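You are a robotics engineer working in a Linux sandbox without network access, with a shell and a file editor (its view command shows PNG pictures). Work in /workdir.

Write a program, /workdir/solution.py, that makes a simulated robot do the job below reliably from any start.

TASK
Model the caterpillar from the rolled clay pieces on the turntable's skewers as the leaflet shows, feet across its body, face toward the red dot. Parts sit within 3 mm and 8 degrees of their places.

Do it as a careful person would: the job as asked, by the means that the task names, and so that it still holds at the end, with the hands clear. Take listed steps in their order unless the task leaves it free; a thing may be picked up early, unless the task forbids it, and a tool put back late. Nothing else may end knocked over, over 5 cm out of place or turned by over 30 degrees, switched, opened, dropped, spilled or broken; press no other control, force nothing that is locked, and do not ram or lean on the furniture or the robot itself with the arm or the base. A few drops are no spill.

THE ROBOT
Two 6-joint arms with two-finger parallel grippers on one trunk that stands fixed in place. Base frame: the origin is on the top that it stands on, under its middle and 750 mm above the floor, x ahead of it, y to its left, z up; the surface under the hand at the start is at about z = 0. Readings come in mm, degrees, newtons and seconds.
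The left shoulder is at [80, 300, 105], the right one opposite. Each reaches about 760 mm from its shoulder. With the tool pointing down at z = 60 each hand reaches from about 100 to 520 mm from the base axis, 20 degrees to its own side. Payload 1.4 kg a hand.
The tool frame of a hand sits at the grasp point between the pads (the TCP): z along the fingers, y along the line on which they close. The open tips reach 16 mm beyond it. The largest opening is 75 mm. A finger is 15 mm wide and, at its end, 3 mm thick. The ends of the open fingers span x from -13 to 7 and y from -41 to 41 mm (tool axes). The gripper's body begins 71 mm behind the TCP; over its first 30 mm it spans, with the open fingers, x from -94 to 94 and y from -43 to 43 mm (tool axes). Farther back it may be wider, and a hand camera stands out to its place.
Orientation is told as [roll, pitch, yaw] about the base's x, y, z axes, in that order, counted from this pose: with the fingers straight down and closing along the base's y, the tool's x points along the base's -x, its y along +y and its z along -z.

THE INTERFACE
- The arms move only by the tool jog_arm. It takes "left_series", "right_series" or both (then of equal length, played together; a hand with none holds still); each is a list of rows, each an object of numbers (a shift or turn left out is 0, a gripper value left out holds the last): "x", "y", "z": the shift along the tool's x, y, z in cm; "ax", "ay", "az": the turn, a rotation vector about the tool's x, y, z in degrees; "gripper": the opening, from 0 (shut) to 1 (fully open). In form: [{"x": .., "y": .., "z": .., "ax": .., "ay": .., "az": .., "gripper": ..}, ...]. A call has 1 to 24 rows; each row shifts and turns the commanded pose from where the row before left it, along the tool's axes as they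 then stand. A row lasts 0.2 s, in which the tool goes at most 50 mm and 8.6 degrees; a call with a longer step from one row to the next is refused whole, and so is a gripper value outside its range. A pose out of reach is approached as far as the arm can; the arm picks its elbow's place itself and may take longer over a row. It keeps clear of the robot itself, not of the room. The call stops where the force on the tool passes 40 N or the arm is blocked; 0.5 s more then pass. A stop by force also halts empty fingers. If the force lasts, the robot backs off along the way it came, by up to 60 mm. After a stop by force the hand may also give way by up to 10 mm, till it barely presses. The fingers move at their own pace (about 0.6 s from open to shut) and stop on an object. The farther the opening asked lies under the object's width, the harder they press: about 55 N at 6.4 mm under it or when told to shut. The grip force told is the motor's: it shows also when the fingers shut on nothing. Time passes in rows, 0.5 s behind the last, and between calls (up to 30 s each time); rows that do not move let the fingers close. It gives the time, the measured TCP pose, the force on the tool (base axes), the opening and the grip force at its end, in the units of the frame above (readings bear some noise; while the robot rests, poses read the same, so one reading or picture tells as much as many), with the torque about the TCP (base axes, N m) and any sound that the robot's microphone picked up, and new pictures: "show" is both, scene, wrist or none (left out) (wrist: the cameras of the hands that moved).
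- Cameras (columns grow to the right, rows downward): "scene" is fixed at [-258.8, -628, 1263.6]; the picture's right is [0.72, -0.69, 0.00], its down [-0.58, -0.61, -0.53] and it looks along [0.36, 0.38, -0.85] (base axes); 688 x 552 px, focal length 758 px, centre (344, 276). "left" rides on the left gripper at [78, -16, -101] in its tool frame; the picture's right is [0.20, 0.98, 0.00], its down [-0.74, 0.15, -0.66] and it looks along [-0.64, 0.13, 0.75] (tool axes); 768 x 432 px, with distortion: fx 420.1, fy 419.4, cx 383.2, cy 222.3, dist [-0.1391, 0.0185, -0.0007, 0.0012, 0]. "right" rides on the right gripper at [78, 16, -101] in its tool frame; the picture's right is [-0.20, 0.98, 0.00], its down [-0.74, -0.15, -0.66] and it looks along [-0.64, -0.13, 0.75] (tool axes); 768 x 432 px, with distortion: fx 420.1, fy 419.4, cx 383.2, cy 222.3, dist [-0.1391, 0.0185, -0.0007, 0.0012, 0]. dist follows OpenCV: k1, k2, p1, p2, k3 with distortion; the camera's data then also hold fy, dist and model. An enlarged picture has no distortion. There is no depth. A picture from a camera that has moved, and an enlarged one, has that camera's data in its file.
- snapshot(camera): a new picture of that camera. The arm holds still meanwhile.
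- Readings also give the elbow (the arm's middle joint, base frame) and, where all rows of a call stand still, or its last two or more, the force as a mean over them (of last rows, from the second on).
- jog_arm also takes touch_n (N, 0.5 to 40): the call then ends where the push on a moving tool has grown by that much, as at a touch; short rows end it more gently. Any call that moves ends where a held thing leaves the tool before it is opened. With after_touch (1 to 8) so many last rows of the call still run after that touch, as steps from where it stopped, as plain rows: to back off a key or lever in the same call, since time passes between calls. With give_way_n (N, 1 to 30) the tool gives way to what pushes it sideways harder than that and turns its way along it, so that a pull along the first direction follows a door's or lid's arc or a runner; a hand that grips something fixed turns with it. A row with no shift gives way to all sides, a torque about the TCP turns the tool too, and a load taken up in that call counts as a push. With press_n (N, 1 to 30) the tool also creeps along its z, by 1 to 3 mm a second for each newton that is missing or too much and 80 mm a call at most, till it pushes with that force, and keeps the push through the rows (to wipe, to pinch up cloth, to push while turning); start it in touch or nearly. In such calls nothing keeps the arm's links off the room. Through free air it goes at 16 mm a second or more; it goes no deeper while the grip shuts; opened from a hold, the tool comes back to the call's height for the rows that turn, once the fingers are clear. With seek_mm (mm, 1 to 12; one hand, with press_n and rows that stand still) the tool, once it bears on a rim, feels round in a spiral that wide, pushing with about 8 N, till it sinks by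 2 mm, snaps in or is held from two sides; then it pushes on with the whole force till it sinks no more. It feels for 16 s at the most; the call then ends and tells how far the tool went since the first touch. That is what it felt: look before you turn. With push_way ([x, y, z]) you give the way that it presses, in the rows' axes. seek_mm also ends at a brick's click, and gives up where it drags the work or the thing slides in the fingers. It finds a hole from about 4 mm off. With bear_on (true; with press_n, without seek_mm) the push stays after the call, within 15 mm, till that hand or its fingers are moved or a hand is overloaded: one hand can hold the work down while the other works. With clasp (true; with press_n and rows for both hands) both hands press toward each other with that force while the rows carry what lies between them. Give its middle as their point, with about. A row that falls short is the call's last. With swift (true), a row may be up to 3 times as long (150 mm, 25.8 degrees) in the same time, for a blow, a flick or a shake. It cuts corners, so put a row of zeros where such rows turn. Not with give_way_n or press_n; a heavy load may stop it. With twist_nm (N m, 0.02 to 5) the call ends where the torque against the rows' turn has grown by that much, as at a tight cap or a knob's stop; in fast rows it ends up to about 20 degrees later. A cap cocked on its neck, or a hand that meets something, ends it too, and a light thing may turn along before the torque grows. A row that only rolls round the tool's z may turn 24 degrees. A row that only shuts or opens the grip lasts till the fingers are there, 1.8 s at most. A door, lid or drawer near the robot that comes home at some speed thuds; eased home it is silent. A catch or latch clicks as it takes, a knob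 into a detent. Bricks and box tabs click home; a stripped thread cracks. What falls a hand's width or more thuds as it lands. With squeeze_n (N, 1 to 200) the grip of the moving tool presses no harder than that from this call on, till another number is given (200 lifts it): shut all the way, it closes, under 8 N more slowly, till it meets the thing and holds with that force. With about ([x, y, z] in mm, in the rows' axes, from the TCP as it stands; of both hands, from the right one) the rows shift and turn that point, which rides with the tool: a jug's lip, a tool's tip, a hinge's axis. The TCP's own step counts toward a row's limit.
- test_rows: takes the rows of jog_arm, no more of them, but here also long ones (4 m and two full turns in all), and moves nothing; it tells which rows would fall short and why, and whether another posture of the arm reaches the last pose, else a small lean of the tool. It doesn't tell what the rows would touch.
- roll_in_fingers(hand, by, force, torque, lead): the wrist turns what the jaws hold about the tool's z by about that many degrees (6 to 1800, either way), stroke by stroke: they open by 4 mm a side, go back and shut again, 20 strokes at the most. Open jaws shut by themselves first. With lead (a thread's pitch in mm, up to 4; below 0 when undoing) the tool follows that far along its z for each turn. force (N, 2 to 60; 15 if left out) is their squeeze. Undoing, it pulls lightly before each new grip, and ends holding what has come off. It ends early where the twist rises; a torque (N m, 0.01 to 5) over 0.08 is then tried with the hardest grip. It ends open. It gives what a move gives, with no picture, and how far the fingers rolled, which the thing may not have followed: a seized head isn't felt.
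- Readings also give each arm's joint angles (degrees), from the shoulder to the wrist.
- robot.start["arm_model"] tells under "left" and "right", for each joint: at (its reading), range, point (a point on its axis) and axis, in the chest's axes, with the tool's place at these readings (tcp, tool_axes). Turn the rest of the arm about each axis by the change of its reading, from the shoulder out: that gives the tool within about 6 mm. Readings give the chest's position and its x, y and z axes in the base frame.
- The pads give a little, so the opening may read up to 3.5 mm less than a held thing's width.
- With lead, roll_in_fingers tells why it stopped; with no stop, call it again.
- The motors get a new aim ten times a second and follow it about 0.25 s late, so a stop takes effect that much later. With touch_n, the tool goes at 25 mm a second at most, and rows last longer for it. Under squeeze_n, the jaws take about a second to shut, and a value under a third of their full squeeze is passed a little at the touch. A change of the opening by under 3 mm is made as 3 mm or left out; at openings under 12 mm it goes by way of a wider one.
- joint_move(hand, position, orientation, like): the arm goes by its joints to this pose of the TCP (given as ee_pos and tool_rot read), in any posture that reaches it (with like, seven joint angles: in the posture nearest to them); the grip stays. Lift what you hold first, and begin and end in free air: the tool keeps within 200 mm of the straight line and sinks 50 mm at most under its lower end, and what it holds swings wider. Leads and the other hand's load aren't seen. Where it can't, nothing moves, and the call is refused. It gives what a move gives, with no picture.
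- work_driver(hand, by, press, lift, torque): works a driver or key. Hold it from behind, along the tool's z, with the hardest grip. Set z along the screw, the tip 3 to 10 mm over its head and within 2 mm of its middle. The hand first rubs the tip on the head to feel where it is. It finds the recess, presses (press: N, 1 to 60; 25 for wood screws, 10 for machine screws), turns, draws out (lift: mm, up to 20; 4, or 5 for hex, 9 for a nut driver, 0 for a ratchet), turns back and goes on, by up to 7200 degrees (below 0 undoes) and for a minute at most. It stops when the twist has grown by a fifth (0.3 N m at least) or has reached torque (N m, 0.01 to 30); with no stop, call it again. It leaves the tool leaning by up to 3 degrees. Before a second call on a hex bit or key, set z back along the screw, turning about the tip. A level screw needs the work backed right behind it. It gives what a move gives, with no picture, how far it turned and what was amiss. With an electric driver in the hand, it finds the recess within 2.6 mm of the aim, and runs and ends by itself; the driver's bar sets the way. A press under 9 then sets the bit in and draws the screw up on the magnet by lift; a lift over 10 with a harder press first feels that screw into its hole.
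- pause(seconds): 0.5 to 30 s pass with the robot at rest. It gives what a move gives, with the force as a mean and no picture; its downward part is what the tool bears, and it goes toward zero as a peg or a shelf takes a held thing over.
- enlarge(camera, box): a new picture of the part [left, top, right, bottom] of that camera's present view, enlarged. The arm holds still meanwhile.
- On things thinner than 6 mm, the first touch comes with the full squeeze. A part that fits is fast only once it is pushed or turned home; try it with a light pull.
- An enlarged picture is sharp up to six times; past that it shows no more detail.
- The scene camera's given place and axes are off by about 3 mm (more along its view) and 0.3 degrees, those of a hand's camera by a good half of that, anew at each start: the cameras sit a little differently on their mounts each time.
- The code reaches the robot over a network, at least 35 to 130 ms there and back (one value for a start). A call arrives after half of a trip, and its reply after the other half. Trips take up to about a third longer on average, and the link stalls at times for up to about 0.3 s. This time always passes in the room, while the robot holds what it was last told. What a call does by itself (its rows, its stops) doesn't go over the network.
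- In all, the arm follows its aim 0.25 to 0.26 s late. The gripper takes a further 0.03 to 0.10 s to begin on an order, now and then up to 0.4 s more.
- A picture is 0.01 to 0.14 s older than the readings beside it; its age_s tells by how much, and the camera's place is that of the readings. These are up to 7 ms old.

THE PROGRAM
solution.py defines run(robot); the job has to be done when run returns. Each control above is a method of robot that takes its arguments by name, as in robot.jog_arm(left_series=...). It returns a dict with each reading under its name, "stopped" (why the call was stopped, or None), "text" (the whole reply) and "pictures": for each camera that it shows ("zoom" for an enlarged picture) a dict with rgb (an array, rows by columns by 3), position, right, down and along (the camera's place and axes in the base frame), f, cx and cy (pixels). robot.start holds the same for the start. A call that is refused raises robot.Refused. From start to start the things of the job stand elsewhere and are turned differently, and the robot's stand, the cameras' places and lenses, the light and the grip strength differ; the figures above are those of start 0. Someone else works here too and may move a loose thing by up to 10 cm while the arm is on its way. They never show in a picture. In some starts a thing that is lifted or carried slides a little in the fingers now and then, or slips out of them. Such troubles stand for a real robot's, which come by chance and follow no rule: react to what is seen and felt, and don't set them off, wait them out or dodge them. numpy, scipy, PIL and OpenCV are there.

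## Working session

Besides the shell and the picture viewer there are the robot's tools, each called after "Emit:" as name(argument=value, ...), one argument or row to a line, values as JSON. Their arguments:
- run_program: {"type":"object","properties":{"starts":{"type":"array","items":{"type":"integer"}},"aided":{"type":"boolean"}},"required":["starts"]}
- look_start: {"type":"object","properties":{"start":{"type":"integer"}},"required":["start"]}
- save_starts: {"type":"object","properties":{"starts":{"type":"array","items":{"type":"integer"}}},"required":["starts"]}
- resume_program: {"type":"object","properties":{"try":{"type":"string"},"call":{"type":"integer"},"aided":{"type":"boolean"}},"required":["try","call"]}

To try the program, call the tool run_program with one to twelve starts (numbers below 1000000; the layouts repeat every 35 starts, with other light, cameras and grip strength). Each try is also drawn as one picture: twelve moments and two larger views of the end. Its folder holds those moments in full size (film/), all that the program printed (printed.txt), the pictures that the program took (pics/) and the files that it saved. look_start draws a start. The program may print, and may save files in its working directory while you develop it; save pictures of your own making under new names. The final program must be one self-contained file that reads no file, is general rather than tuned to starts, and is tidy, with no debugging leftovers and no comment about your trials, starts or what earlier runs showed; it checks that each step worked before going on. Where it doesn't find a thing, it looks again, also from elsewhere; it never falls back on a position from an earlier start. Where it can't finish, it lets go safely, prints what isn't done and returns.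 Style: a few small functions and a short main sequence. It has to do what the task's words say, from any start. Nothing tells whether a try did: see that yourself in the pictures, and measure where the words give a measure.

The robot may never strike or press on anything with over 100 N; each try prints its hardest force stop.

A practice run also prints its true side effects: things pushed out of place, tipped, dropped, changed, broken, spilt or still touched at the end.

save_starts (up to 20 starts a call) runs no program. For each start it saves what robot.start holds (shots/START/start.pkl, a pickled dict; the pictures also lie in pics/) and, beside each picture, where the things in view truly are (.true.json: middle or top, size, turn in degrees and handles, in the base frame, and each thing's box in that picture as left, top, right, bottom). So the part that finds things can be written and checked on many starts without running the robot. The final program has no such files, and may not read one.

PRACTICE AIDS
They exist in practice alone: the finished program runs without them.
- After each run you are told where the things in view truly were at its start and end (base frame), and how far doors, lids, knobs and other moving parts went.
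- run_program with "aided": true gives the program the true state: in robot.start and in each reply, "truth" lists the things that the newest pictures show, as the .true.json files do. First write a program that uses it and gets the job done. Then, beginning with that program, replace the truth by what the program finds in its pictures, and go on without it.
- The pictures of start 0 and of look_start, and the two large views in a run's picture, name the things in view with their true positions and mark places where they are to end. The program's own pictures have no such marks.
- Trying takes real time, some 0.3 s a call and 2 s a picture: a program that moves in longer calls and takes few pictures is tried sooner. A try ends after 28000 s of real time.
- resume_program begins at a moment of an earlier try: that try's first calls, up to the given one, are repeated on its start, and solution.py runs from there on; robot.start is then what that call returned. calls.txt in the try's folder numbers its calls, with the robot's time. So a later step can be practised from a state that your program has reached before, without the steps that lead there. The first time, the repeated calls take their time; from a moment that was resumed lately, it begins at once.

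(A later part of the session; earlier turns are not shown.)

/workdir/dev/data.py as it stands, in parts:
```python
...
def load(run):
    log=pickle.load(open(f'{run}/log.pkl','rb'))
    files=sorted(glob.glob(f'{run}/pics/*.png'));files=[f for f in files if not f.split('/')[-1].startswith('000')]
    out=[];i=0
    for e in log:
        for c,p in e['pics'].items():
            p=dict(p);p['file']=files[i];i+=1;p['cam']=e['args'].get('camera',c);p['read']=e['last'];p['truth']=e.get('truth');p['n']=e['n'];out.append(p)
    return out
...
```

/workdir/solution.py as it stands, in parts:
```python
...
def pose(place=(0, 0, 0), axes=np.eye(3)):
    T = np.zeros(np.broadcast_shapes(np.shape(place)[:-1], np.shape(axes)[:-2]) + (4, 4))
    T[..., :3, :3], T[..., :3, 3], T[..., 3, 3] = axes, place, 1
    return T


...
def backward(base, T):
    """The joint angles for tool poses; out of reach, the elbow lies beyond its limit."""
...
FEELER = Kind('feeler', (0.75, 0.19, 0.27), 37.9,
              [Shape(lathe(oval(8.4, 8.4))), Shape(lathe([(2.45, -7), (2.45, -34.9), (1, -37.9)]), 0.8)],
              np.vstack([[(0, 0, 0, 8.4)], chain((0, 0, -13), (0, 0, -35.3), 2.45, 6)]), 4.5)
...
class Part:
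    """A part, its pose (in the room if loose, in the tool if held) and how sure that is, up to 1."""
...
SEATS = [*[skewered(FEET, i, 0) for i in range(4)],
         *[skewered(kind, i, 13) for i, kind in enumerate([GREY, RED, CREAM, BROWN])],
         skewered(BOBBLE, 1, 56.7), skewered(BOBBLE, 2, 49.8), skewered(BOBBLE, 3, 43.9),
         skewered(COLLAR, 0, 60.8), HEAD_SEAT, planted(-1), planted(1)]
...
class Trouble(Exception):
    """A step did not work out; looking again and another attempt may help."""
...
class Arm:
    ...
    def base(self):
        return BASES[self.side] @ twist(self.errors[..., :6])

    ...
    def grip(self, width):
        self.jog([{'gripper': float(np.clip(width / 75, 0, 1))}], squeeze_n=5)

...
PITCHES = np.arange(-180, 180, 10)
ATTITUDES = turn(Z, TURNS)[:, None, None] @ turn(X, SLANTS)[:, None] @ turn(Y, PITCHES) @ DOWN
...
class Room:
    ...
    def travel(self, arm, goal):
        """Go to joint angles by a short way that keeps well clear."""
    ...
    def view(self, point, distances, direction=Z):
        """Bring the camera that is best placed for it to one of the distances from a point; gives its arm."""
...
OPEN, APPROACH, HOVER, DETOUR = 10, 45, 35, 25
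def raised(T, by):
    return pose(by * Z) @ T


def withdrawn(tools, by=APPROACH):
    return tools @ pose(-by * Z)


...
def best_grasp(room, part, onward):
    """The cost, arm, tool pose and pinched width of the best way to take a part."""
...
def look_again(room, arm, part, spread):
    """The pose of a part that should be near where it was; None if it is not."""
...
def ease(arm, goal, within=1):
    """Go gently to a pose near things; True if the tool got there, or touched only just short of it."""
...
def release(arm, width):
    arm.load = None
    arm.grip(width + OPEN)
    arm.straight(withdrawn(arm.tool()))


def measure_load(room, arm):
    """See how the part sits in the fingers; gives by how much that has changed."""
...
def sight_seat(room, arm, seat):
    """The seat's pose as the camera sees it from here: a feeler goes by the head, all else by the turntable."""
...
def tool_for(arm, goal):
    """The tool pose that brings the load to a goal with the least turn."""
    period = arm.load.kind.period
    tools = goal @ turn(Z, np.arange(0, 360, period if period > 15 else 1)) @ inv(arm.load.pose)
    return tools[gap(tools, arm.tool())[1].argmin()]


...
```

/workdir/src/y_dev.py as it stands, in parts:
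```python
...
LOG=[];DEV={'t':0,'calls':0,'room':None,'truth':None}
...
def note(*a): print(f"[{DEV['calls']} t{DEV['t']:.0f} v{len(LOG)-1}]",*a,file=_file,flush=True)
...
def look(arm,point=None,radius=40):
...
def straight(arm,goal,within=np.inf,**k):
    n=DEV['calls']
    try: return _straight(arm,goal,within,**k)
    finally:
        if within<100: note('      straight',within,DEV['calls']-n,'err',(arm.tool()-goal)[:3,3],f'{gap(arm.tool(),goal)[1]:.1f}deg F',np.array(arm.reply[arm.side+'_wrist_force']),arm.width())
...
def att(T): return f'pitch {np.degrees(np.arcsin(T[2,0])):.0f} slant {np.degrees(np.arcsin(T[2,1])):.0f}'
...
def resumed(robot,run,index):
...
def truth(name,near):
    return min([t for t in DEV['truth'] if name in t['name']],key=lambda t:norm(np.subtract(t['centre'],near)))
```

```bash
cd /workdir; grep -n "" runs/015_start14/dev.txt | sed -n '/\[69[0-9] /,/\[76[0-9] /p' | cut -c1-220 | head -70
```

```text
333:[690 t956 v225] sight_turntable [-1.2  0.9  0.4 -0.  -0.  -0. ]
334:[691 t956 v226]    inspect head q0.93 m4 at [ 379.7 -185.9  141. ] tilt 0 moved [ 0.9  0.2 -1.1] 0.7 true [372.0, -197.0, 143.0] 0 -89.0
335:[691 t956 v226] inspect head True [-0.2  0.9 -1.1 -0.2  0.2  0.7]
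336:[694 t962 v228]    examine feeler q0.93 m0 at [ 454.4 -575.    19.5] tilt 77 moved [0.4 1.  1.1] 77.4 true [452.0, -584.0, 16.0] 81 96.0
337:[694 t962 v228] best_grasp feeler 5.7 right pitch -17 slant 0 17.0
338:[697 t970 v229]    approach feeler q1.00 m0 at [ 455.6 -573.7   21.3] tilt 81 moved [1.1 1.4 1.3] 4.0 true [452.0, -584.0, 16.0] 81 96.0
339:[701 t974 v229]       straight 2 4 err [ 1.   0.1 -0.1] 0.3deg F [ 1.5 -0.6 -0.4] 27.1
340:[703 t976 v229]       straight 1 2 err [-0.8  0.4 -0.1] 0.1deg F [ 0.  -0.1  0. ] 27.1
341:[706 t980 v230]    measure_load feeler q1.00 m0 at [ 456.7 -571.5   60.1] tilt 81 moved [1.4 0.3 1.3] 1.1 true [452.0, -582.0, 56.0] 81 95.0
342:[706 t980 v230] best_seating pitch 64 slant 0 2.0
343:[706 t980 v230] best_seating pitch 64 slant 0 2.0
344:[708 t986 v231]    measure_load feeler q0.91 m0 at [ 378.9 -177.3  240. ] tilt 1 moved [ 0.  -0.1  0.2] 1.1 true [373.0, -189.0, 224.0] 1 -16.0
345:[709 t986 v232] sight_turntable [-2.   1.3  1.3  0.1  0.1  0.1]
346:[710 t986 v233]    sight_seat head q0.98 m2 at [ 378.7 -185.7  142.8] tilt 0 moved [-0.2 -0.1 -0.4] 0.1 true [372.0, -197.0, 143.0] 0 -89.0
347:[711 t988 v233]       straight 1.5 1 err [-0.4  0.9  1. ] 0.2deg F [ 0.1 -0.7  0.4] 16.0
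348:[712 t988 v234]    measure_load feeler q0.98 m0 at [ 377.8 -173.7  212.9] tilt 2 moved [ 0.   0.1 -0.1] 0.7 true [372.0, -185.0, 199.0] 2 -16.0
349:[715 t991 v234]       straight 0.7 3 err [-0.1  0.2 -0.6] 0.3deg F [-0.2  0.7 -0.2] 16.0
350:[716 t992 v234]       straight 1.5 1 err [1.2 0.2 0.4] 0.3deg F [ 0.4 -0.4  0.5] 16.0
351:[717 t992 v235]    measure_load feeler q1.00 m0 at [ 379.3 -174.5  196.7] tilt 7 moved [-0.  -0.1  0.1] 5.1 true [373.0, -185.0, 182.0] 2 -16.0
352:[721 t996 v235]       straight 0.9 4 err [ 0.1  0.3 -0.4] 0.2deg F [-0.1  0.5  0.1] 16.0
353:[723 t998 v235] put_on feeler DONE cpu 169 rss 382
354:[725 t1002 v236] sight_turntable [-1.6  0.5  0.7 -0.   0.   0.2]
355:[726 t1002 v237]    sight_seat head q0.88 m4 at [ 379.6 -185.9  141.1] tilt 0 moved [ 1.4  0.  -1.5] 0.6 true [372.0, -197.0, 143.0] 0 -89.0
356:[727 t1002 v238]    inspect feeler q0.98 m0 at [ 379.  -176.4  188.2] tilt 6 moved [-0.2 -3.   0.3] 5.7 true [372.0, -186.0, 174.0] 6 -16.0
357:[727 t1002 v238] inspect feeler False [ 2.9 -0.3  0.3  0.9  5.7  0.1]
358:[727 t1002 v238] best_grasp feeler 0.0 right pitch -65 slant 2 17.0
359:[730 t1008 v239]    approach feeler q0.99 m0 at [ 379.3 -174.8  190.4] tilt 13 moved [0.3 1.6 2.1] 7.6 true [372.0, -186.0, 174.0] 6 -16.0
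360:[732 t1011 v239]       straight 2 2 err [-0.4  0.8 -1.1] 0.4deg F [-0.3  0.8 -1.6] 26.0
361:[736 t1014 v239]       straight 1 4 err [ 0.5  0.5 -0.6] 0.3deg F [ 0.3 -0.6 -0.4] 26.0
362:[738 t1017 v240]    measure_load feeler q1.00 m0 at [ 379.6 -175.5  190.3] tilt 13 moved [-0.2 -0.3 -0. ] 0.9 true [372.0, -186.0, 174.0] 7 -15.0
363:[739 t1017 v241] sight_turntable [-2.5  1.2  1.8 -0.1 -0.1 -0.1]
364:[740 t1017 v242]    sight_seat head q0.91 m2 at [ 379.2 -184.6  143.6] tilt 1 moved [-0.1 -0.   0.1] 0.7 true [372.0, -197.0, 143.0] 0 -89.0
365:[742 t1024 v242]       straight 0.8 2 err [ 0.3  0.7 -0. ] 0.4deg F [-0.3  0.3 -0.2] 15.5
366:[744 t1026 v242] straighten done
367:[746 t1031 v243] sight_turntable [-2.   0.3  0.2 -0.1  0.1  0.1]
368:[747 t1031 v244]    sight_seat head q0.89 m4 at [ 379.5 -185.6  141.3] tilt 0 moved [ 1.4  0.  -0.9] 0.9 true [372.0, -197.0, 143.0] 0 -89.0
369:[748 t1031 v245]    inspect feeler q0.98 m0 at [ 382.  -173.7  188.8] tilt 1 moved [ 2.8 -0.4  0.7] 1.3 true [374.0, -185.0, 174.0] 7 -15.0
370:[748 t1031 v245] inspect feeler False [0.5 2.8 0.7 0.6 1.1 0.3]
371:[748 t1031 v245] best_grasp feeler 0.0 right pitch -50 slant 1 17.0
372:[751 t1036 v246]    approach feeler q0.99 m0 at [ 383.5 -176.   189.9] tilt 3 moved [ 1.5 -2.4  1.1] 4.4 true [374.0, -185.0, 174.0] 7 -15.0
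373:[754 t1039 v246]       straight 2 3 err [-0.6  0.1 -1.2] 0.3deg F [-0.4 -0.4  0.1] 25.6
374:[757 t1042 v246]       straight 1 3 err [0.1 0.2 0. ] 0.2deg F [ 0.6  0.5 -0.7] 25.6
375:[759 t1044 v247]    measure_load feeler q1.00 m0 at [ 384.5 -176.6  189.6] tilt 4 moved [ 1.  -0.6 -0.3] 4.0 true [374.0, -185.0, 174.0] 7 -16.0
376:[760 t1044 v248] sight_turntable [ 2.   2.6  1.1  0.1 -0.  -0.7]
```

```bash
cd /workdir && cat dev/lib.py dev/s.py; sed -n 700,712p runs/015_start14/calls.txt | cut -c1-200; python3 -c "
import json,glob
f=glob.glob('shots/14/pics/*scene*true.json')[0]
for t in json.load(open(f)) if isinstance(json.load(open(f)),list) else json.load(open(f)).get('things',[]): print(t)
" | cut -c1-330 | head -30
```

```text
import pickle,time,glob,json,os,sys
for _f in sorted(glob.glob('/workdir/src/[a-w]_*.py')): exec(compile(open(_f).read(),_f,'exec'))
np.set_printoptions(precision=2,suppress=True,linewidth=200)
def log(run):
    run=sorted(glob.glob(f'/workdir/runs/{run}*'))[0];L=pickle.load(open(run+'/log.pkl','rb'))
    for e in L: e['path']=run+'/'+e['file']
    return L
def picture(e): return Picture(dict(e,rgb=cv2.imread(e['path'])[:,:,::-1].copy()),e['eye'],[(hand_shapes(e['width']),e['tool'])],e.get('cast',0))
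def fake(n):
    class R: start=pickle.load(open(f'/workdir/shots/{n}/start.pkl','rb'))
    return Room(R)
def draw(pic,shapes,T,im=None,col=(0,255,0),k=1):
    im=cv2.resize(pic.rgb[:,:,::-1],None,fx=k,fy=k,interpolation=cv2.INTER_CUBIC) if im is None else im
    P=outline(pic,shapes,T)[0]
    for u in pic.pixels(apply(T,P)): cv2.circle(im,tuple(map(int,((u+.5)*k-.5)*16)),18,col,-1,cv2.LINE_AA,4)
    return im
def sheet(ims,cols,w,out='/workdir/viz/m.png',names=None):
    ims=[cv2.resize(i,(w,int(w*ims[0].shape[0]/ims[0].shape[1])),interpolation=cv2.INTER_AREA) for i in ims]
    for i,n in zip(ims,names or []): cv2.putText(i,str(n),(2,12),0,.42,(0,0,0),3);cv2.putText(i,str(n),(2,12),0,.42,(0,255,255),1)
    while len(ims)%cols: ims.append(ims[0]*0)
    cv2.imwrite(out,np.vstack([np.hstack(ims[i:i+cols]) for i in range(0,len(ims),cols)]))
def crop(pic,im,c,r):
    u=pic.pixels(np.array(c,float));s=r*pic.f/apply(inv(pic.pose),np.array(c,float))[2]/200
    return cv2.warpAffine(im,np.array([[s,0,u[0]-200*s],[0,s,u[1]-200*s]]),(400,400),flags=cv2.INTER_CUBIC|cv2.WARP_INVERSE_MAP)
RUNS=('012','013_start3','013_start9','013_start14','013_start39')
def truths(L): return pickle.load(open(os.path.dirname(L[0]['path'])+'/truth.pkl','rb'))
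def furniture(L):
    T=truths(L);t=[t for t in T if 'turntable' in t['name']][0];TT=pose([*t['centre'][:2],46])@turn(Z,t['yaw'])
    b=[t for t in T if 'board' in t['name']];B=pose([*b[0]['centre'][:2],0])@turn(Z,b[0]['yaw']+90) if b else pose([t['centre'][0]-20,t['centre'][1],0])
    return TT,B,B@pose([167.5,-14,0])
def replay(L,TT,shapes,verbose=False):
    """redo the calibration from the 'cal' pictures and set every entry's eye and tool"""
    room=fake(0);sig=[]
    for arm in room.arms:
        mine=[e for e in L if e['side']==arm.side];arm.given_mount=mine[0]['given_mount']
        for e in mine:
            if e['tag']!='cal': continue
            arm.reading=lambda:e['reading'];pic=picture(e);seen=inv(pic.pose)@TT;pic.pose=arm.eye();pic.blockers=[(hand_shapes(75),arm.tool())]
            fit=max((Fit([pic],shapes,g,[20,6]) for g in (slide(pic,shapes,pic.pose@seen,45),pic.pose@seen)),key=lambda f:f.quality)
            if fit.quality>.65: sig.append(arm.learn(fit,TT))
        for e in mine: arm.reading=lambda:e['reading'];e['eye'],e['tool']=arm.eye(),arm.tool()
        if verbose: print(arm.errors)
    return sig
KIND={k.name:k for k in KINDS}
def show(run,idx,cols=4,w=480,overlay=True):
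    L=log(run);ims=[];names=[]
    for i in idx:
        f=glob.glob(os.path.dirname(L[0]['path'])+f'/v{i:03d}_*')[0];im=cv2.imread(f)
        if i<len(L) and overlay:
            for k,g,s,T,q,m in L[i].get('fits',[]): im=draw(picture(L[i]),KIND[k].shapes,T,im)
        ims.append(im);names.append(os.path.basename(f)[:-4])
    sheet(ims,cols,w,names=names)
def state(e):
    """the room as it was at a logged picture"""
    room=fake(0);room.turntable,room.board,room.leaflet=e['turntable'],e['board'],e['leaflet'];room.built=SEATS[:e['built']]
    room.loose=[Part(KIND[k],T,s) for k,T,s in e['loose']]
    for a,er in zip(room.arms,e['errors']): a.errors=er
    return room
def att(T): return f'pitch {np.degrees(np.arcsin(T[2,0])):.0f} slant {np.degrees(np.arcsin(T[2,1])):.0f} yaw {np.degrees(np.arctan2(T[1,1],T[0,1])):.0f}'
exec(open('/workdir/dev/lib.py').read())
idx=[i for a in sys.argv[2:] for i in (range(int(a.split('-')[0]),int(a.split('-')[1])+1) if '-' in a else [int(a)])]
show(sys.argv[1],idx,3 if len(idx)<10 else 4,620 if len(idx)<10 else 470)
700 973.1 s jog_arm
701 973.9 s jog_arm
702 975.3 s jog_arm
703 976.2 s jog_arm
704 978.4 s jog_arm
705 979.9 s jog_arm
706 979.9 s enlarge
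707 986.4 s jog_arm
708 986.5 s enlarge
709 986.9 s enlarge
710 987.2 s enlarge
711 988.4 s jog_arm
712 988.5 s enlarge
{'name': 'modelling turntable', 'centre': [376.0, -256.0, 74.0], 'size': [224.0, 224.0, 128.0], 'yaw': -90.0, 'tilt': 0, 'foot_top_z': [10.0, 138.0], 'box': [266, 214, 422, 339]}
{'name': 'pair of clay feet', 'centre': [180.0, -45.0, 10.0], 'size': [20.0, 53.0, 13.0], 'yaw': 85.0, 'tilt': 90, 'foot_top_z': [-1.0, 20.0], 'box': [138, 288, 161, 312]}
{'name': 'grey clay ball', 'centre': [554.0, 64.0, 24.0], 'size': [50.0, 50.0, 48.0], 'yaw': 5.0, 'tilt': 0, 'foot_top_z': [0.0, 48.0], 'box': [288, 174, 299, 189]}
{'name': 'pair of clay feet', 'centre': [455.0, -26.0, 17.0], 'size': [20.0, 53.0, 13.0], 'yaw': -150.0, 'tilt': 0, 'foot_top_z': [10.0, 23.0], 'box': [266, 212, 294, 225]}
{'name': 'red clay ball', 'centre': [350.0, 139.0, 32.0], 'size': [46.0, 46.0, 44.0], 'yaw': 23.0, 'tilt': 0, 'foot_top_z': [10.0, 54.0], 'box': [154, 186, 181, 213]}
{'name': 'yellow clay bobble', 'centre': [263.0, -593.0, 19.0], 'size': [21.0, 21.0, 18.0], 'yaw': 37.0, 'tilt': 0, 'foot_top_z': [10.0, 28.0], 'box': [481, 463, 500, 482]}
{'name': 'pair of clay feet', 'centre': [99.0, -71.0, 7.0], 'size': [20.0, 53.0, 13.0], 'yaw': -115.0, 'tilt': 0, 'foot_top_z': [0.0, 13.0], 'box': [91, 329, 131, 347]}
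{'name': 'cream clay ball', 'centre': [341.0, 57.0, 29.0], 'size': [40.0, 40.0, 37.0], 'yaw': -65.0, 'tilt': 0, 'foot_top_z': [10.0, 47.0], 'box': [181, 209, 202, 233]}
{'name': 'yellow clay bobble', 'centre': [362.0, -675.0, 9.0], 'size': [21.0, 21.0, 18.0], 'yaw': -49.0, 'tilt': 0, 'foot_top_z': [0.0, 18.0], 'box': [589, 458, 608, 477]}
{'name': 'pair of clay feet', 'centre': [214.0, 123.0, 17.0], 'size': [20.0, 53.0, 13.0], 'yaw': 180.0, 'tilt': 0, 'foot_top_z': [10.0, 23.0], 'box': [94, 234, 118, 252]}
{'name': 'brown clay ball', 'centre': [279.0, 139.0, 25.0], 'size': [34.0, 34.0, 31.0], 'yaw': 109.0, 'tilt': 0, 'foot_top_z': [10.0, 41.0], 'box': [123, 209, 144, 229]}
{'name': 'yellow clay bobble', 'centre': [199.0, -467.0, 19.0], 'size': [21.0, 21.0, 18.0], 'yaw': -125.0, 'tilt': 0, 'foot_top_z': [10.0, 28.0], 'box': [361, 435, 379, 454]}
{'name': 'blue clay collar', 'centre': [404.0, -566.0, 16.0], 'size': [40.0, 40.0, 11.0], 'yaw': -24.0, 'tilt': 0, 'foot_top_z': [10.0, 21.0], 'box': [521, 383, 554, 409]}
{'name': 'green clay head', 'centre': [436.0, -472.0, 35.0], 'size': [51.0, 49.0, 50.0], 'yaw': -139.0, 'tilt': 0, 'foot_top_z': [10.0, 60.0], 'box': [472, 319, 512, 358]}
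{'name': 'red clay feeler', 'centre': [312.0, -426.0, 16.0], 'size': [17.0, 16.0, 46.0], 'yaw': -46.0, 'tilt': 81, 'foot_top_z': [4.0, 27.0], 'box': [398, 363, 411, 394]}
{'name': 'red clay feeler', 'centre': [452.0, -584.0, 16.0], 'size': [17.0, 16.0, 46.0], 'yaw': 96.0, 'tilt': 81, 'foot_top_z': [4.0, 27.0], 'box': [559, 375, 578, 395]}
```

```bash
cd /workdir && cat > src/z_test.py <<'EOF'

def run(robot):
    room=resumed(robot,'015_start14',231);arm=room.busy;seat=SEATS[len(room.built)];DEV['calls']=708
    def tr(tag):
        arm.look(goal[:3,3],30);t=truth('feeler',goal[:3,3]);h=truth('head',goal[:3,3])
        return f"{tag} {t['tilt']} {np.subtract(t['centre'],h['centre'])} h{h['yaw']}"
    for k,(height,bias) in enumerate([(2,0),(0,0),(-1.5,0),(5,0)]*3):
      try:
        measure_load(room,arm);goal=sight_seat(room,arm,seat)
        arm.straight(raised(tool_for(arm,goal),seat.depth+8),1.5);measure_load(room,arm)
        tool=tool_for(arm,goal);held=arm.load
        arm.straight(raised(tool,seat.depth+3),0.7)
        ease(arm,raised(tool,6.5),1.5);ease(arm,raised(tool,height),0.7)
        out=[f'H{height}',(arm.tool()-tool)[:3,3],tr('held')]
        arm.load=None;arm.grip(26);out.append(tr('open'))
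        arm.straight(withdrawn(arm.tool()));out.append(tr('back'))
        arm.robot.pause(seconds=15);out.append(tr('later'))
        seen=look_again(room,arm,Part(FEELER,goal),[2.5,1.5,6,6]);out.append((seen-goal)[:3,3])
        arm.straight(withdrawn(tool,20),2);ease(arm,tool);arm.grip(0);out.append(tr('pinched'))
        note('RESULT',*out);print(*out)
        arm.load=held;arm.straight(raised(tool,seat.depth+HOVER))
      except Trouble as e: print(e);break
    pickle.dump(LOG,open('log.pkl','wb'))
EOF
cat src/[a-w]_*.py src/y_dev.py src/z_test.py > solution.py
```

```text
(no output)
```

Emit:
resume_program(
  try="015_start14",
  call=708,
  aided=true,
)

```text
start 14: the program crashed; ended at 1384 s after 327 calls; force stops 0; side effects: none; picture: runs/017_start14/film.png
truly, at the start (base frame, mm): modelling turntable middle [376.0, -256.0, 74.0], turned -90.0 degrees; pair of clay feet middle [180.0, -45.0, 10.0], turned 85.0 degrees; grey clay ball middle [554.0, 64.0, 24.0], turned 5.0 degrees; pair of clay feet middle [455.0, -26.0, 17.0], turned -150.0 degrees; red clay ball middle [350.0, 139.0, 32.0], turned 23.0 degrees; yellow clay bobble middle [263.0, -593.0, 19.0], turned 37.0 degrees; pair of clay feet middle [99.0, -71.0, 7.0], turned -115.0 degrees; cream clay ball middle [341.0, 57.0, 29.0], turned -65.0 degrees; yellow clay bobble middle [362.0, -675.0, 9.0], turned -49.0 degrees; pair of clay feet middle [214.0, 123.0, 17.0], turned 180.0 degrees; brown clay ball middle [279.0, 139.0, 25.0], turned 109.0 degrees; yellow clay bobble middle [199.0, -467.0, 19.0], turned -125.0 degrees; blue clay collar middle [404.0, -566.0, 16.0], turned -24.0 degrees; green clay head middle [436.0, -472.0, 35.0], turned -139.0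 degrees; red clay feeler middle [312.0, -426.0, 16.0], turned -46.0 degrees; red clay feeler middle [452.0, -584.0, 16.0], turned 96.0 degrees
truly, at the end (base frame, mm): modelling turntable middle [376.0, -256.0, 74.0], turned -90.0 degrees; pair of clay feet middle [368.0, -331.0, 53.0], turned -90.0 degrees; grey clay ball middle [372.0, -198.0, 83.0], turned -76.0 degrees; pair of clay feet middle [373.0, -198.0, 53.0], turned -91.0 degrees; red clay ball middle [382.0, -247.0, 81.0], turned -26.0 degrees; yellow clay bobble middle [367.0, -331.0, 99.0], turned -102.0 degrees; pair of clay feet middle [378.0, -293.0, 53.0], turned -90.0 degrees; cream clay ball middle [377.0, -292.0, 78.0], turned 158.0 degrees; pair of clay feet middle [382.0, -248.0, 53.0], turned -92.0 degrees; brown clay ball middle [367.0, -331.0, 74.0], turned 175.0 degrees; yellow clay bobble middle [382.0, -248.0, 112.0], turned -23.0 degrees; blue clay collar middle [372.0, -198.0, 112.0], turned -41.0 degrees; green clay head middle [372.0, -198.0, 143.0], turned -87.0 degrees; red clay feeler middle [312.0, -426.0, 16.0], turned -46.0 degrees; red clay feeler middle [282.0, -254.0, 51.0], turned 129.0 degrees; caterpillar ware board middle [356.0, -256.0, 12.0], turned -90.0 degrees
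H2 [-0.1  0.1  2.1] held 1 [-1. 13. 33.] h-89.0 open 2 [-1. 13. 31.] h-89.0 back 2 [-1. 13. 31.] h-89.0 later 2 [-1. 13. 31.] h-89.0 [-1.8 -0.2 -0.9] pinched 2 [ 0. 12. 31.] h-89.0
H0 [-0.2 -0.2 -0.3] held 0 [-1. 13. 31.] h-89.0 open 6 [-1. 11. 31.] h-89.0 back 6 [-1. 11. 31.] h-89.0 later 6 [-1. 11. 31.] h-89.0 [-1.3 -4.2 -0.4] pinched 6 [-1. 11. 31.] h-89.0
H-1.5 [ 0.1  0.  -0.8] held 0 [-1. 13. 31.] h-88.0 open 7 [ 2. 13. 31.] h-88.0 back 9 [ 2. 11. 31.] h-88.0 later 9 [ 2. 11. 31.] h-88.0 [ 3.9 -4.1 -1. ] pinched 7 [ 0. 14. 31.] h-88.0
H5 [0.2 0.3 4.7] held 1 [-1. 13. 36.] h-86.0 open 9 [-1. 15. 31.] h-86.0 back 9 [-1. 15. 31.] h-86.0 later 9 [-1. 15. 31.] h-86.0 [-0.4  3.2 -0.5] pinched 10 [ 0. 15. 31.] h-86.0
H2 [-0.9  0.1  2.4] held 0 [-2. 12. 34.] h-86.0 open 1 [-2. 12. 31.] h-86.0 back 1 [-2. 12. 31.] h-86.0 later 1 [-2. 12. 31.] h-86.0 [-0.8 -0.1 -0.7] pinched 1 [-2. 13. 31.] h-86.0
H0 [-0.3 -0.   0.7] held 1 [-2. 13. 32.] h-86.0 open 0 [-2. 13. 31.] h-86.0 back 0 [-2. 12. 31.] h-86.0 later 0 [-2. 12. 31.] h-86.0 [-1.  -0.5 -0.7] pinched 0 [-1. 12. 31.] h-86.0
H-1.5 [-0.4 -0.2 -1.1] held 0 [-1. 12. 31.] h-85.0 open 1 [-1. 12. 31.] h-85.0 back 0 [-1. 12. 31.] h-85.0 later 0 [-1. 12. 31.] h-85.0 [-0.5 -0.3 -0.8] pinched 2 [-1. 12. 31.] h-85.0
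H5 [ 0.1 -0.1  6.6] held 1 [ 0. 12. 38.] h-86.0 open 7 [-2. 11. 31.] h-86.0 back 8 [-3. 11. 31.] h-86.0 later 8 [-3. 11. 31.] h-86.0 [-3.6 -2.8 -0.5] pinched 6 [-1. 11. 31.] h-86.0
H2 [-0.2  0.2  2.2] held 3 [ 0. 12. 33.] h-86.0 open 6 [ 0. 11. 31.] h-86.0 back 6 [ 0. 11. 31.] h-86.0 later 6 [ 0. 11. 31.] h-86.0 [ 0.4 -1.7 -0.5] pinched 6 [ 0. 11. 31.] h-86.0
Traceback (most recent call last):
  File "solution.py", line 1538, in run
    seen=look_again(room,arm,Part(FEELER,goal),[2.5,1.5,6,6]);out.append((seen-goal)[:3,3])
                                                                          ~~~~^~~~~
TypeError: unsupported operand type(s) for -: 'NoneType' and 'float'
```

```bash
cd /workdir; tail -32 runs/017_start14/dev.txt | cut -c1-230; ls runs/017_start14 | tail -22
```

```text
[942 t1269 v71] sight_turntable [-0.9  0.7  0.3 -0.1  0.  -0.1]
[943 t1269 v72]    sight_seat head q0.73 m1 at [ 378.8 -186.8  142.1] tilt 0 moved [-0.  -0.3 -0.1] 3.4 true [372.0, -197.0, 143.0] 0 -85.0
[945 t1272 v72]       straight 1.5 2 err [ 0.3 -1.1 -0.8] 0.3deg F [-0.8  0.5 -0.8] 15.5
[946 t1272 v73]    measure_load feeler q1.00 m0 at [ 377.9 -175.8  210.6] tilt 1 moved [ 0.   0.1 -0.1] 0.7 true [371.0, -186.0, 196.0] 0 -2.0
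[949 t1274 v73]       straight 0.7 3 err [-0.1 -0.3 -0.2] 0.2deg F [ 0.9  0.7 -1. ] 15.5
[954 t1279 v73]       straight 1.5 5 err [-1.2 -0.7 -0.2] 0.2deg F [ 0.2 -0.2  0.3] 15.5
[960 t1284 v73]       straight 0.7 6 err [ 0.1 -0.1  1.6] 0.2deg F [-0.2  0.6 -1.1] 15.5
[968 t1302 v78]    run feeler q0.95 m0 at [ 374.  -177.5  188.5] tilt 6 moved [-3.6 -2.8 -0.5] 6.4 true [369.0, -186.0, 174.0] 8 -2.0
[970 t1304 v78]       straight 2 2 err [ 0.2  0.2 -0.8] 0.2deg F [ 0.4 -0.7  1.3] 26.5
[971 t1306 v78]       straight 1 1 err [ 0.2  0.3 -0.1] 0.5deg F [ 0.4 -0.5 -0.1] 26.5
[973 t1308 v79] RESULT H5 [ 0.1 -0.1  6.6] held 1 [ 0. 12. 38.] h-86.0 open 7 [-2. 11. 31.] h-86.0 back 8 [-3. 11. 31.] h-86.0 later 8 [-3. 11. 31.] h-86.0 [-3.6 -2.8 -0.5] pinched 6 [-1. 11. 31.] h-86.0
[975 t1310 v80]    measure_load feeler q1.00 m0 at [ 376.8 -178.   235.2] tilt 2 moved [-0.9 -2.5 -1.7] 2.9 true [370.0, -186.0, 221.0] 6 0.0
[976 t1310 v81] sight_turntable [-0.7  1.  -0.2 -0.1  0.1 -0.1]
[977 t1310 v82]    sight_seat head q0.57 m0 at [ 379.1 -187.3  141.8] tilt 1 moved [-0.  -0.4  0. ] 1.0 true [372.0, -197.0, 143.0] 0 -85.0
[979 t1312 v82]       straight 1.5 2 err [0.6 0.4 0.5] 0.2deg F [-0.3 -0.1  0.4] 15.5
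[980 t1312 v83]    measure_load feeler q1.00 m0 at [ 378.7 -175.   211.8] tilt 0 moved [ 0.1 -0.1  0.1] 0.4 true [373.0, -185.0, 197.0] 5 0.0
[984 t1316 v83]       straight 0.7 4 err [-0.1 -0.4  0.6] 0.2deg F [-0.8  0.   0.2] 15.5
[988 t1320 v83]       straight 1.5 4 err [-0.1  0.4  0.1] 0.3deg F [-1.3  0.6 -0.7] 15.5
[991 t1322 v83]       straight 0.7 3 err [-0.2  0.2  0.2] 0.1deg F [ 0.8  0.2 -0.2] 15.5
[999 t1341 v88]    run feeler q0.98 m0 at [ 378.5 -177.   188.2] tilt 2 moved [ 0.4 -1.7 -0.5] 1.9 true [372.0, -186.0, 174.0] 6 0.0
[1001 t1343 v88]       straight 2 2 err [ 0.1 -0.2 -0.7] 0.5deg F [-0.2  1.   0.2] 25.4
[1003 t1346 v88]       straight 1 2 err [-0.4  0.3 -0.8] 0.2deg F [-1.2 -0.1 -1.1] 25.4
[1005 t1348 v89] RESULT H2 [-0.2  0.2  2.2] held 3 [ 0. 12. 33.] h-86.0 open 6 [ 0. 11. 31.] h-86.0 back 6 [ 0. 11. 31.] h-86.0 later 6 [ 0. 11. 31.] h-86.0 [ 0.4 -1.7 -0.5] pinched 6 [ 0. 11. 31.] h-86.0
[1007 t1349 v90]    measure_load feeler q1.00 m0 at [ 378.5 -176.2  235.5] tilt 1 moved [-0.4 -1.4 -0.6] 0.8 true [373.0, -186.0, 221.0] 5 1.0
[1008 t1349 v91] sight_turntable [-2.3  0.2  1.  -0.1  0.1 -0.1]
[1009 t1349 v92]    sight_seat head q0.58 m0 at [ 378.2 -185.6  142.7] tilt 0 moved [-0.1 -0.4 -0.1] 0.4 true [372.0, -197.0, 143.0] 0 -85.0
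[1011 t1352 v92]       straight 1.5 2 err [-0.2  0.3 -0. ] 0.2deg F [-0.8 -0.1  0.3] 15.8
[1012 t1352 v93]    measure_load feeler q1.00 m0 at [ 377.8 -172.8  211.9] tilt 0 moved [-0.   0.1 -0.1] 0.1 true [372.0, -183.0, 198.0] 4 1.0
[1015 t1355 v93]       straight 0.7 3 err [ 0.   0.1 -0.4] 0.5deg F [0. 0. 1.] 15.8
[1021 t1360 v93]       straight 1.5 6 err [0.4 0.7 2.2] 0.9deg F [-0.2 -1.3  3.8] 15.8
[1027 t1365 v93]       straight 0.7 6 err [-0.2 -0.7 -2.6] 0.7deg F [ 0.2 -0.5  4.9] 15.5
[1035 t1384 v98]    run feeler q0.25 m0 at [ 373.7 -173.3  189.5] tilt 6 moved [-4.3 -0.2 -0.1] 6.0 true [282.0, -254.0, 51.0] 82 129.0
v077_tr.jpg
v078_run.jpg
v079_tr.jpg
v080_measure_load.jpg
v081_sight_turntable.jpg
v082_sight_seat.jpg
v083_measure_load.jpg
v084_tr.jpg
v085_tr.jpg
v086_tr.jpg
v087_tr.jpg
v088_run.jpg
v089_tr.jpg
v090_measure_load.jpg
v091_sight_turntable.jpg
v092_sight_seat.jpg
v093_measure_load.jpg
v094_tr.jpg
v095_tr.jpg
v096_tr.jpg
v097_tr.jpg
v098_run.jpg
```

```bash
cd /workdir && python3 dev/s.py 017_start14 73 80 83 84 88 93 94 95 82
```

```text
(no output)
```

View /workdir/viz/m.png

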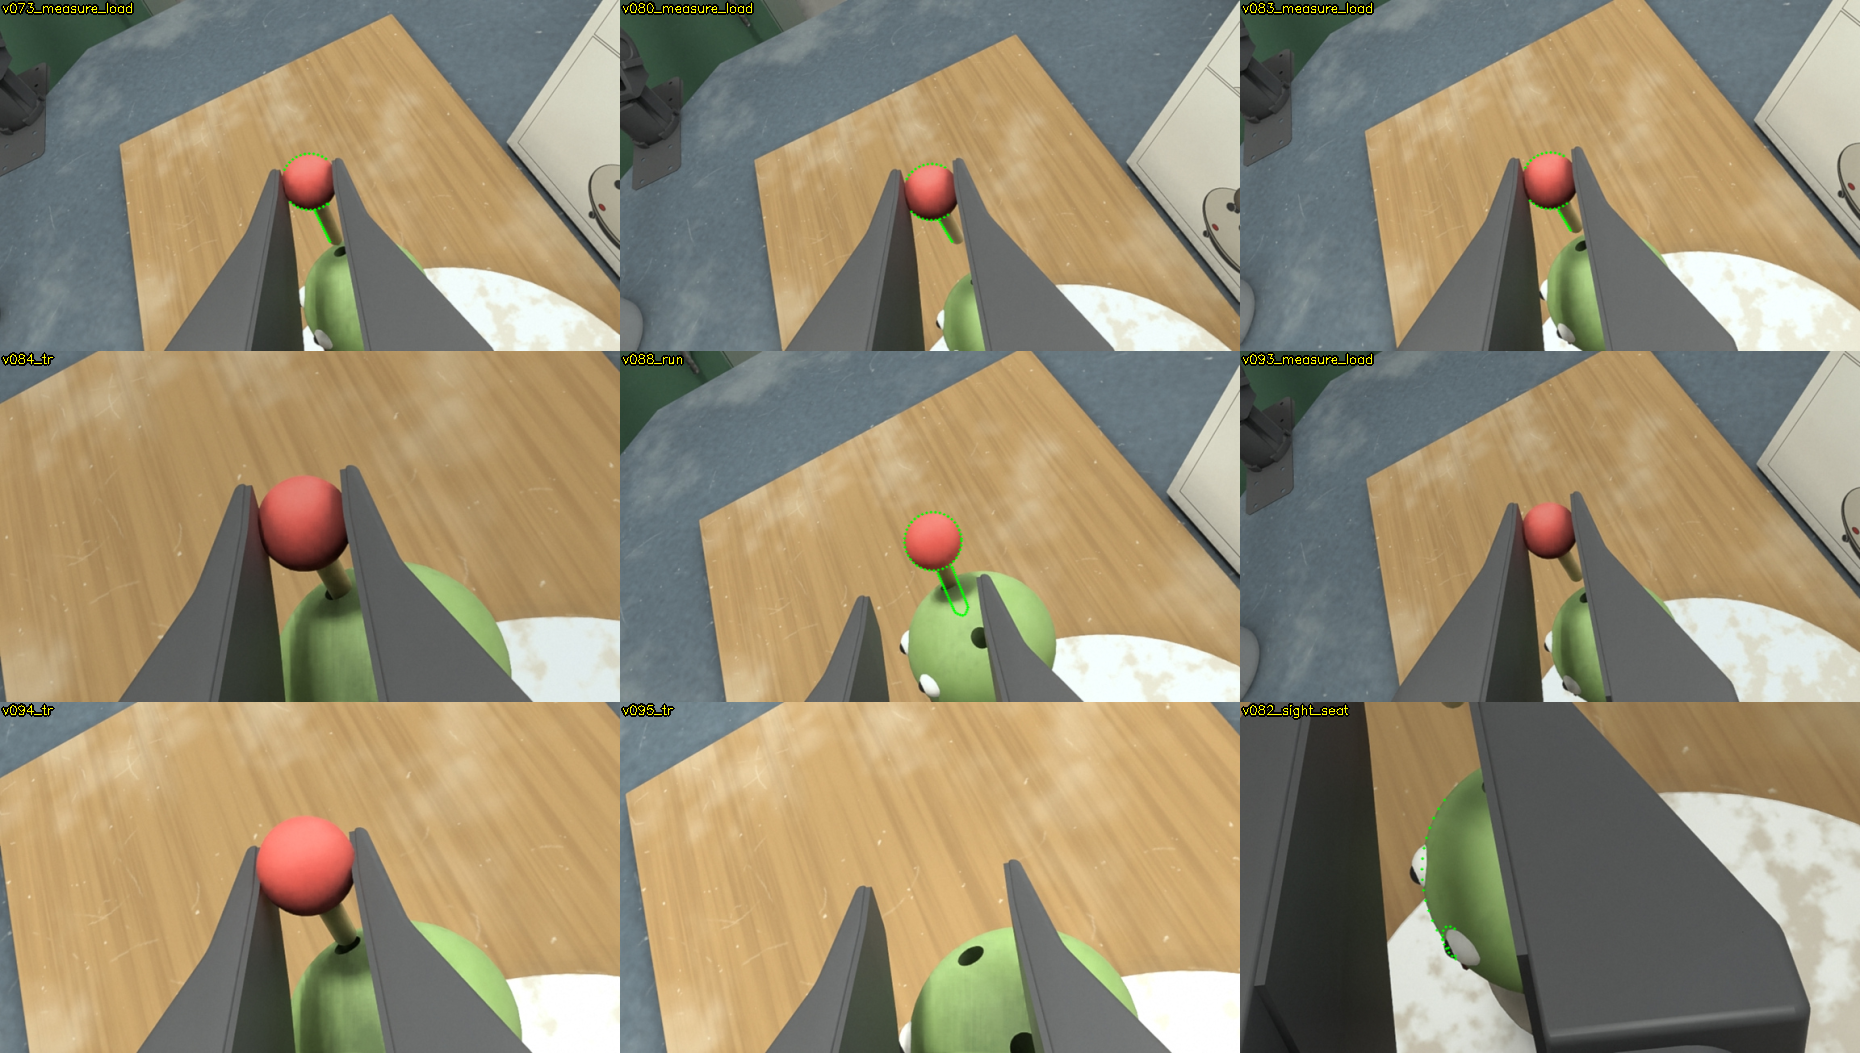

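```bash
cd /workdir
cat > src/z_test.py <<'EOF'

def knob(room,arm,goal):
    seen=look_again(room,arm,Part(FEELER,goal),[2.5,1.5,6,6])
    if seen is None: raise Trouble('no knob')
    eye,p=arm.eye()[:3,3],seen[:3,3]
    return eye+(p-eye)*(goal[2,3]-eye[2])/(p[2]-eye[2]),seen[2,3]-goal[2,3]
def tr(near):
    t=truth('feeler',near);h=truth('head',near)
    return f"T{t['tilt']} {np.subtract(t['centre'],h['centre'])[:2]} h{h['yaw']}"
def fix(room,seat,bias,lift):
    goal=room.turntable@seat.pose;part=Part(FEELER,goal)
    across=abs(ATTITUDES[...,1,1])>0.99
    onward=dict.fromkeys(room.arms,np.where(across,abs(PITCHES)/5,np.inf))
    cost,arm,tool,width=best_grasp(room,part,onward)
    arm.grip(width+OPEN+2)
    room.travel(arm,backward(arm.base(),withdrawn(tool)))
    seen=sight_seat(room,arm,seat);tool=pose((seen-goal)[:3,3])@tool
    k0=knob(room,arm,seen)[0]
    arm.straight(withdrawn(tool,20),2);ease(arm,tool,0.6);out=[att(tool),(k0-seen[:3,3])[:2],'err',(arm.tool()-tool)[:3,3]]
    arm.grip(0);k,dz=knob(room,arm,seen);out+=['pinched',(k-seen[:3,3])[:2],f'dz{dz:.1f}',tr(k)]
    way=seen[:3,3]-k;way=room.turntable[:3,0]*(way@room.turntable[:3,0]+bias)
    aim=pose(way+lift*Z)@arm.tool();ease(arm,aim,0.6);k,dz=knob(room,arm,raised(seen,lift));out+=['moved',(arm.tool()-aim)[:3,3],(k-seen[:3,3])[:2],tr(k)]
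    release(arm,width);return out
def check(room,seat):
    arm=room.view((room.turntable@seat.pose)[:3,3],(200,250,320),3*Z-room.turntable[:3,1])
    goal=sight_seat(room,arm,seat);k,dz=knob(room,arm,goal)
    return ['=>',(k-goal[:3,3])[:2],f'dz{dz:.1f}',tr(k)]
def run(robot):
    room=resumed(robot,'015_start14',231);arm=room.busy;seat=SEATS[len(room.built)];DEV['calls']=708
    try:
        measure_load(room,arm);goal=sight_seat(room,arm,seat)
        arm.straight(raised(tool_for(arm,goal),seat.depth+8),1.5);measure_load(room,arm)
        tool=tool_for(arm,goal)
        arm.straight(raised(tool,seat.depth+3),0.7)
        ease(arm,raised(tool,6.5),1.5);release(arm,16);room.built.append(seat)
        print(*check(room,seat))
        for bias,lift in [(0,1),(2.5,3),(0,1),(-2.5,3),(0,1),(0,5),(0,0),(2.5,3),(0,0),(-2.5,3),(0,0),(0,5),(0,1),(0,5),(0,1),(-1,1),(-1,1)]:
            out=[bias,lift]+fix(room,seat,bias,lift)+check(room,seat);print(*out);note('RESULT',*out)
        robot.pause(seconds=30);robot.pause(seconds=30);print(*check(room,seat))
    except Exception: print(traceback.format_exc()[-500:])
    pickle.dump(LOG,open('log.pkl','wb'))
EOF
cat src/[a-w]_*.py src/y_dev.py src/z_test.py > solution.py
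```

```text
(no output)
```

Emit:
resume_program(
  try="015_start14",
  call=708,
  aided=true,
)

```text
start 14: the program ran to its end; ended at 1428 s after 388 calls; force stops 0; side effects: cp feeler1 is still touched; picture: runs/018_start14/film.png
truly, at the start (base frame, mm): modelling turntable middle [376.0, -256.0, 74.0], turned -90.0 degrees; pair of clay feet middle [180.0, -45.0, 10.0], turned 85.0 degrees; grey clay ball middle [554.0, 64.0, 24.0], turned 5.0 degrees; pair of clay feet middle [455.0, -26.0, 17.0], turned -150.0 degrees; red clay ball middle [350.0, 139.0, 32.0], turned 23.0 degrees; yellow clay bobble middle [263.0, -593.0, 19.0], turned 37.0 degrees; pair of clay feet middle [99.0, -71.0, 7.0], turned -115.0 degrees; cream clay ball middle [341.0, 57.0, 29.0], turned -65.0 degrees; yellow clay bobble middle [362.0, -675.0, 9.0], turned -49.0 degrees; pair of clay feet middle [214.0, 123.0, 17.0], turned 180.0 degrees; brown clay ball middle [279.0, 139.0, 25.0], turned 109.0 degrees; yellow clay bobble middle [199.0, -467.0, 19.0], turned -125.0 degrees; blue clay collar middle [404.0, -566.0, 16.0], turned -24.0 degrees; green clay head middle [436.0, -472.0, 35.0], turned -139.0 degrees; red clay feeler middle [312.0, -426.0, 16.0], turned -46.0 degrees; red clay feeler middle [452.0, -584.0, 16.0], turned 96.0 degrees
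truly, at the end (base frame, mm): modelling turntable middle [376.0, -256.0, 74.0], turned -90.0 degrees; pair of clay feet middle [368.0, -332.0, 53.0], turned -90.0 degrees; grey clay ball middle [371.0, -198.0, 83.0], turned -77.0 degrees; pair of clay feet middle [373.0, -198.0, 53.0], turned -91.0 degrees; red clay ball middle [382.0, -248.0, 81.0], turned -26.0 degrees; yellow clay bobble middle [367.0, -331.0, 99.0], turned -102.0 degrees; pair of clay feet middle [378.0, -294.0, 53.0], turned -90.0 degrees; cream clay ball middle [377.0, -293.0, 78.0], turned 158.0 degrees; yellow clay bobble middle [378.0, -293.0, 105.0], turned -9.0 degrees; pair of clay feet middle [382.0, -249.0, 53.0], turned -92.0 degrees; brown clay ball middle [367.0, -331.0, 74.0], turned 175.0 degrees; yellow clay bobble middle [382.0, -248.0, 112.0], turned -23.0 degrees; blue clay collar middle [372.0, -199.0, 112.0], turned -48.0 degrees; green clay head middle [371.0, -200.0, 144.0], turned -135.0 degrees; red clay feeler middle [312.0, -426.0, 16.0], turned -46.0 degrees; red clay feeler middle [376.0, -196.0, 180.0], turned -55.0 degrees
2] dz-0.1 T10 [ 0. 15.] h-97.0
0 1 pitch -60 slant 0 [-2.3  9.4] err [-0.5  0.5 -1. ] pinched [-2.4  9.2] dz0.6 T9 [ 2. 15.] h-97.0 moved [ 0.4 -1.  -0.3] [-2.3  3.1] T9 [ 2. 10.] h-97.0 => [ 2.6 -3.5] dz0.3 T9 [ 3. 10.] h-97.0
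-2.5 3 pitch -60 slant 0 [1.5 0.2] err [ 0.  -0.2 -1.6] pinched [-1.6  5.1] dz0.6 T7 [ 1. 10.] h-97.0 moved [-0.  -0.6 -1.5] [  0.3 -10.3] T9 [ 3. 10.] h-99.0 => [ 3.1 -3.7] dz0.3 T10 [ 4. 10.] h-99.0
0 1 pitch -60 slant 0 [1.7 1.5] err [0.8 1.3 2.3] pinched [-2.1  4.1] dz0.4 T8 [ 3. 11.] h-99.0 moved [-0.  -0.1  0.3] [-3.9 13.8] T11 [2. 9.] h-99.0 => [ 3.  -3.7] dz0.4 T10 [ 4. 11.] h-99.0
0 5 pitch -60 slant 0 [1.8 1.2] err [-0.1 -0.1 -0.5] pinched [-0.6 -0.2] dz0.1 T8 [ 3. 11.] h-99.0 moved [ 0.1  0.4 -0.5] [ 0.3 -5.1] T7 [ 3. 11.] h-99.0 => [ 3.  -3.7] dz0.3 T10 [ 4. 11.] h-99.0
0 0 pitch -60 slant 0 [1.8 0.7] err [-0.1 -0.5  2.7] pinched [-0.6 -2.1] dz0.1 T8 [ 3. 11.] h-99.0 moved [-0.2  0.1  0.1] [-1.1  1.7] T7 [ 2. 11.] h-99.0 => [ 3.1 -3.7] dz0.3 T10 [ 4. 11.] h-99.0
2.5 3 pitch -60 slant 0 [1.5 3.1] err [-0.8 -0.7  1.6] pinched [-1.9  5.4] dz0.5 T8 [ 3. 11.] h-99.0 moved [-0.1 -1.   1.5] [-3.7 10.5] T17 [4. 6.] h-98.0 => [0.7 4.8] dz0.1 T9 [ 2. 15.] h-98.0
0 0 pitch -60 slant 0 [-0.2  8.3] err [ 0.   0.4 -0.4] pinched [-3.6 15.9] dz1.1 T9 [ 3. 15.] h-98.0 moved [-0.2 -0.4  3.2] [ -2.5 -21.1] T7 [ 1. 11.] h-98.0 => [-4.  -2.9] dz0.0 T10 [ 0. 11.] h-98.0
-2.5 3 pitch -60 slant 0 [-4.8  0.6] err [ 0.3 -0.4  0.1] pinched [ 1.1 -8.9] dz-0.4 T9 [ 4. 11.] h-98.0 moved [ 0.2  0.5 -0.3] [1.2 2.9] T10 [ 3. 16.] h-99.0 => [2.  4.8] dz0.0 T10 [ 3. 15.] h-99.0
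0 0 pitch -60 slant 0 [0.9 9.4] err [-0.  -0.6  0.5] pinched [-0.5  7.6] dz0.4 T9 [ 3. 14.] h-99.0 moved [ 0.2 -1.7  0.4] [-1.   4.1] T6 [ 3. 10.] h-99.0 => [-1.9  5.1] dz-0.2 T10 [ 1. 15.] h-99.0
0 5 pitch -60 slant 0 [-2.7  8.7] err [ 0.1 -0.3  2.8] pinched [-1.4  9.3] dz0.6 T9 [ 3. 15.] h-99.0 moved [0.3 0.3 0.3] [-1.7  5.5] T3 [ 3. 11.] h-99.0 => [ 3.  -3.8] dz0.4 T10 [ 4. 11.] h-100.0
,*out)
                    ~~~^^^^^^^^^^^^^^^^^^^^^
  File "solution.py", line 1542, in fix
    aim=pose(way+lift*Z)@arm.tool();ease(arm,aim,0.6);k,dz=knob(room,arm,raised(seen,lift));out+=['moved',(arm.tool()-aim)[:3,3],(k-seen[:3,3])[:2],tr(k)]
                                                           ~~~~^^^^^^^^^^^^^^^^^^^^^^^^^^^^
  File "solution.py", line 1524, in knob
    if seen is None: raise Trouble('no knob')
                     ^^^^^^^^^^^^^^^^^^^^^^^^
<run_path>.Trouble: no knob
```

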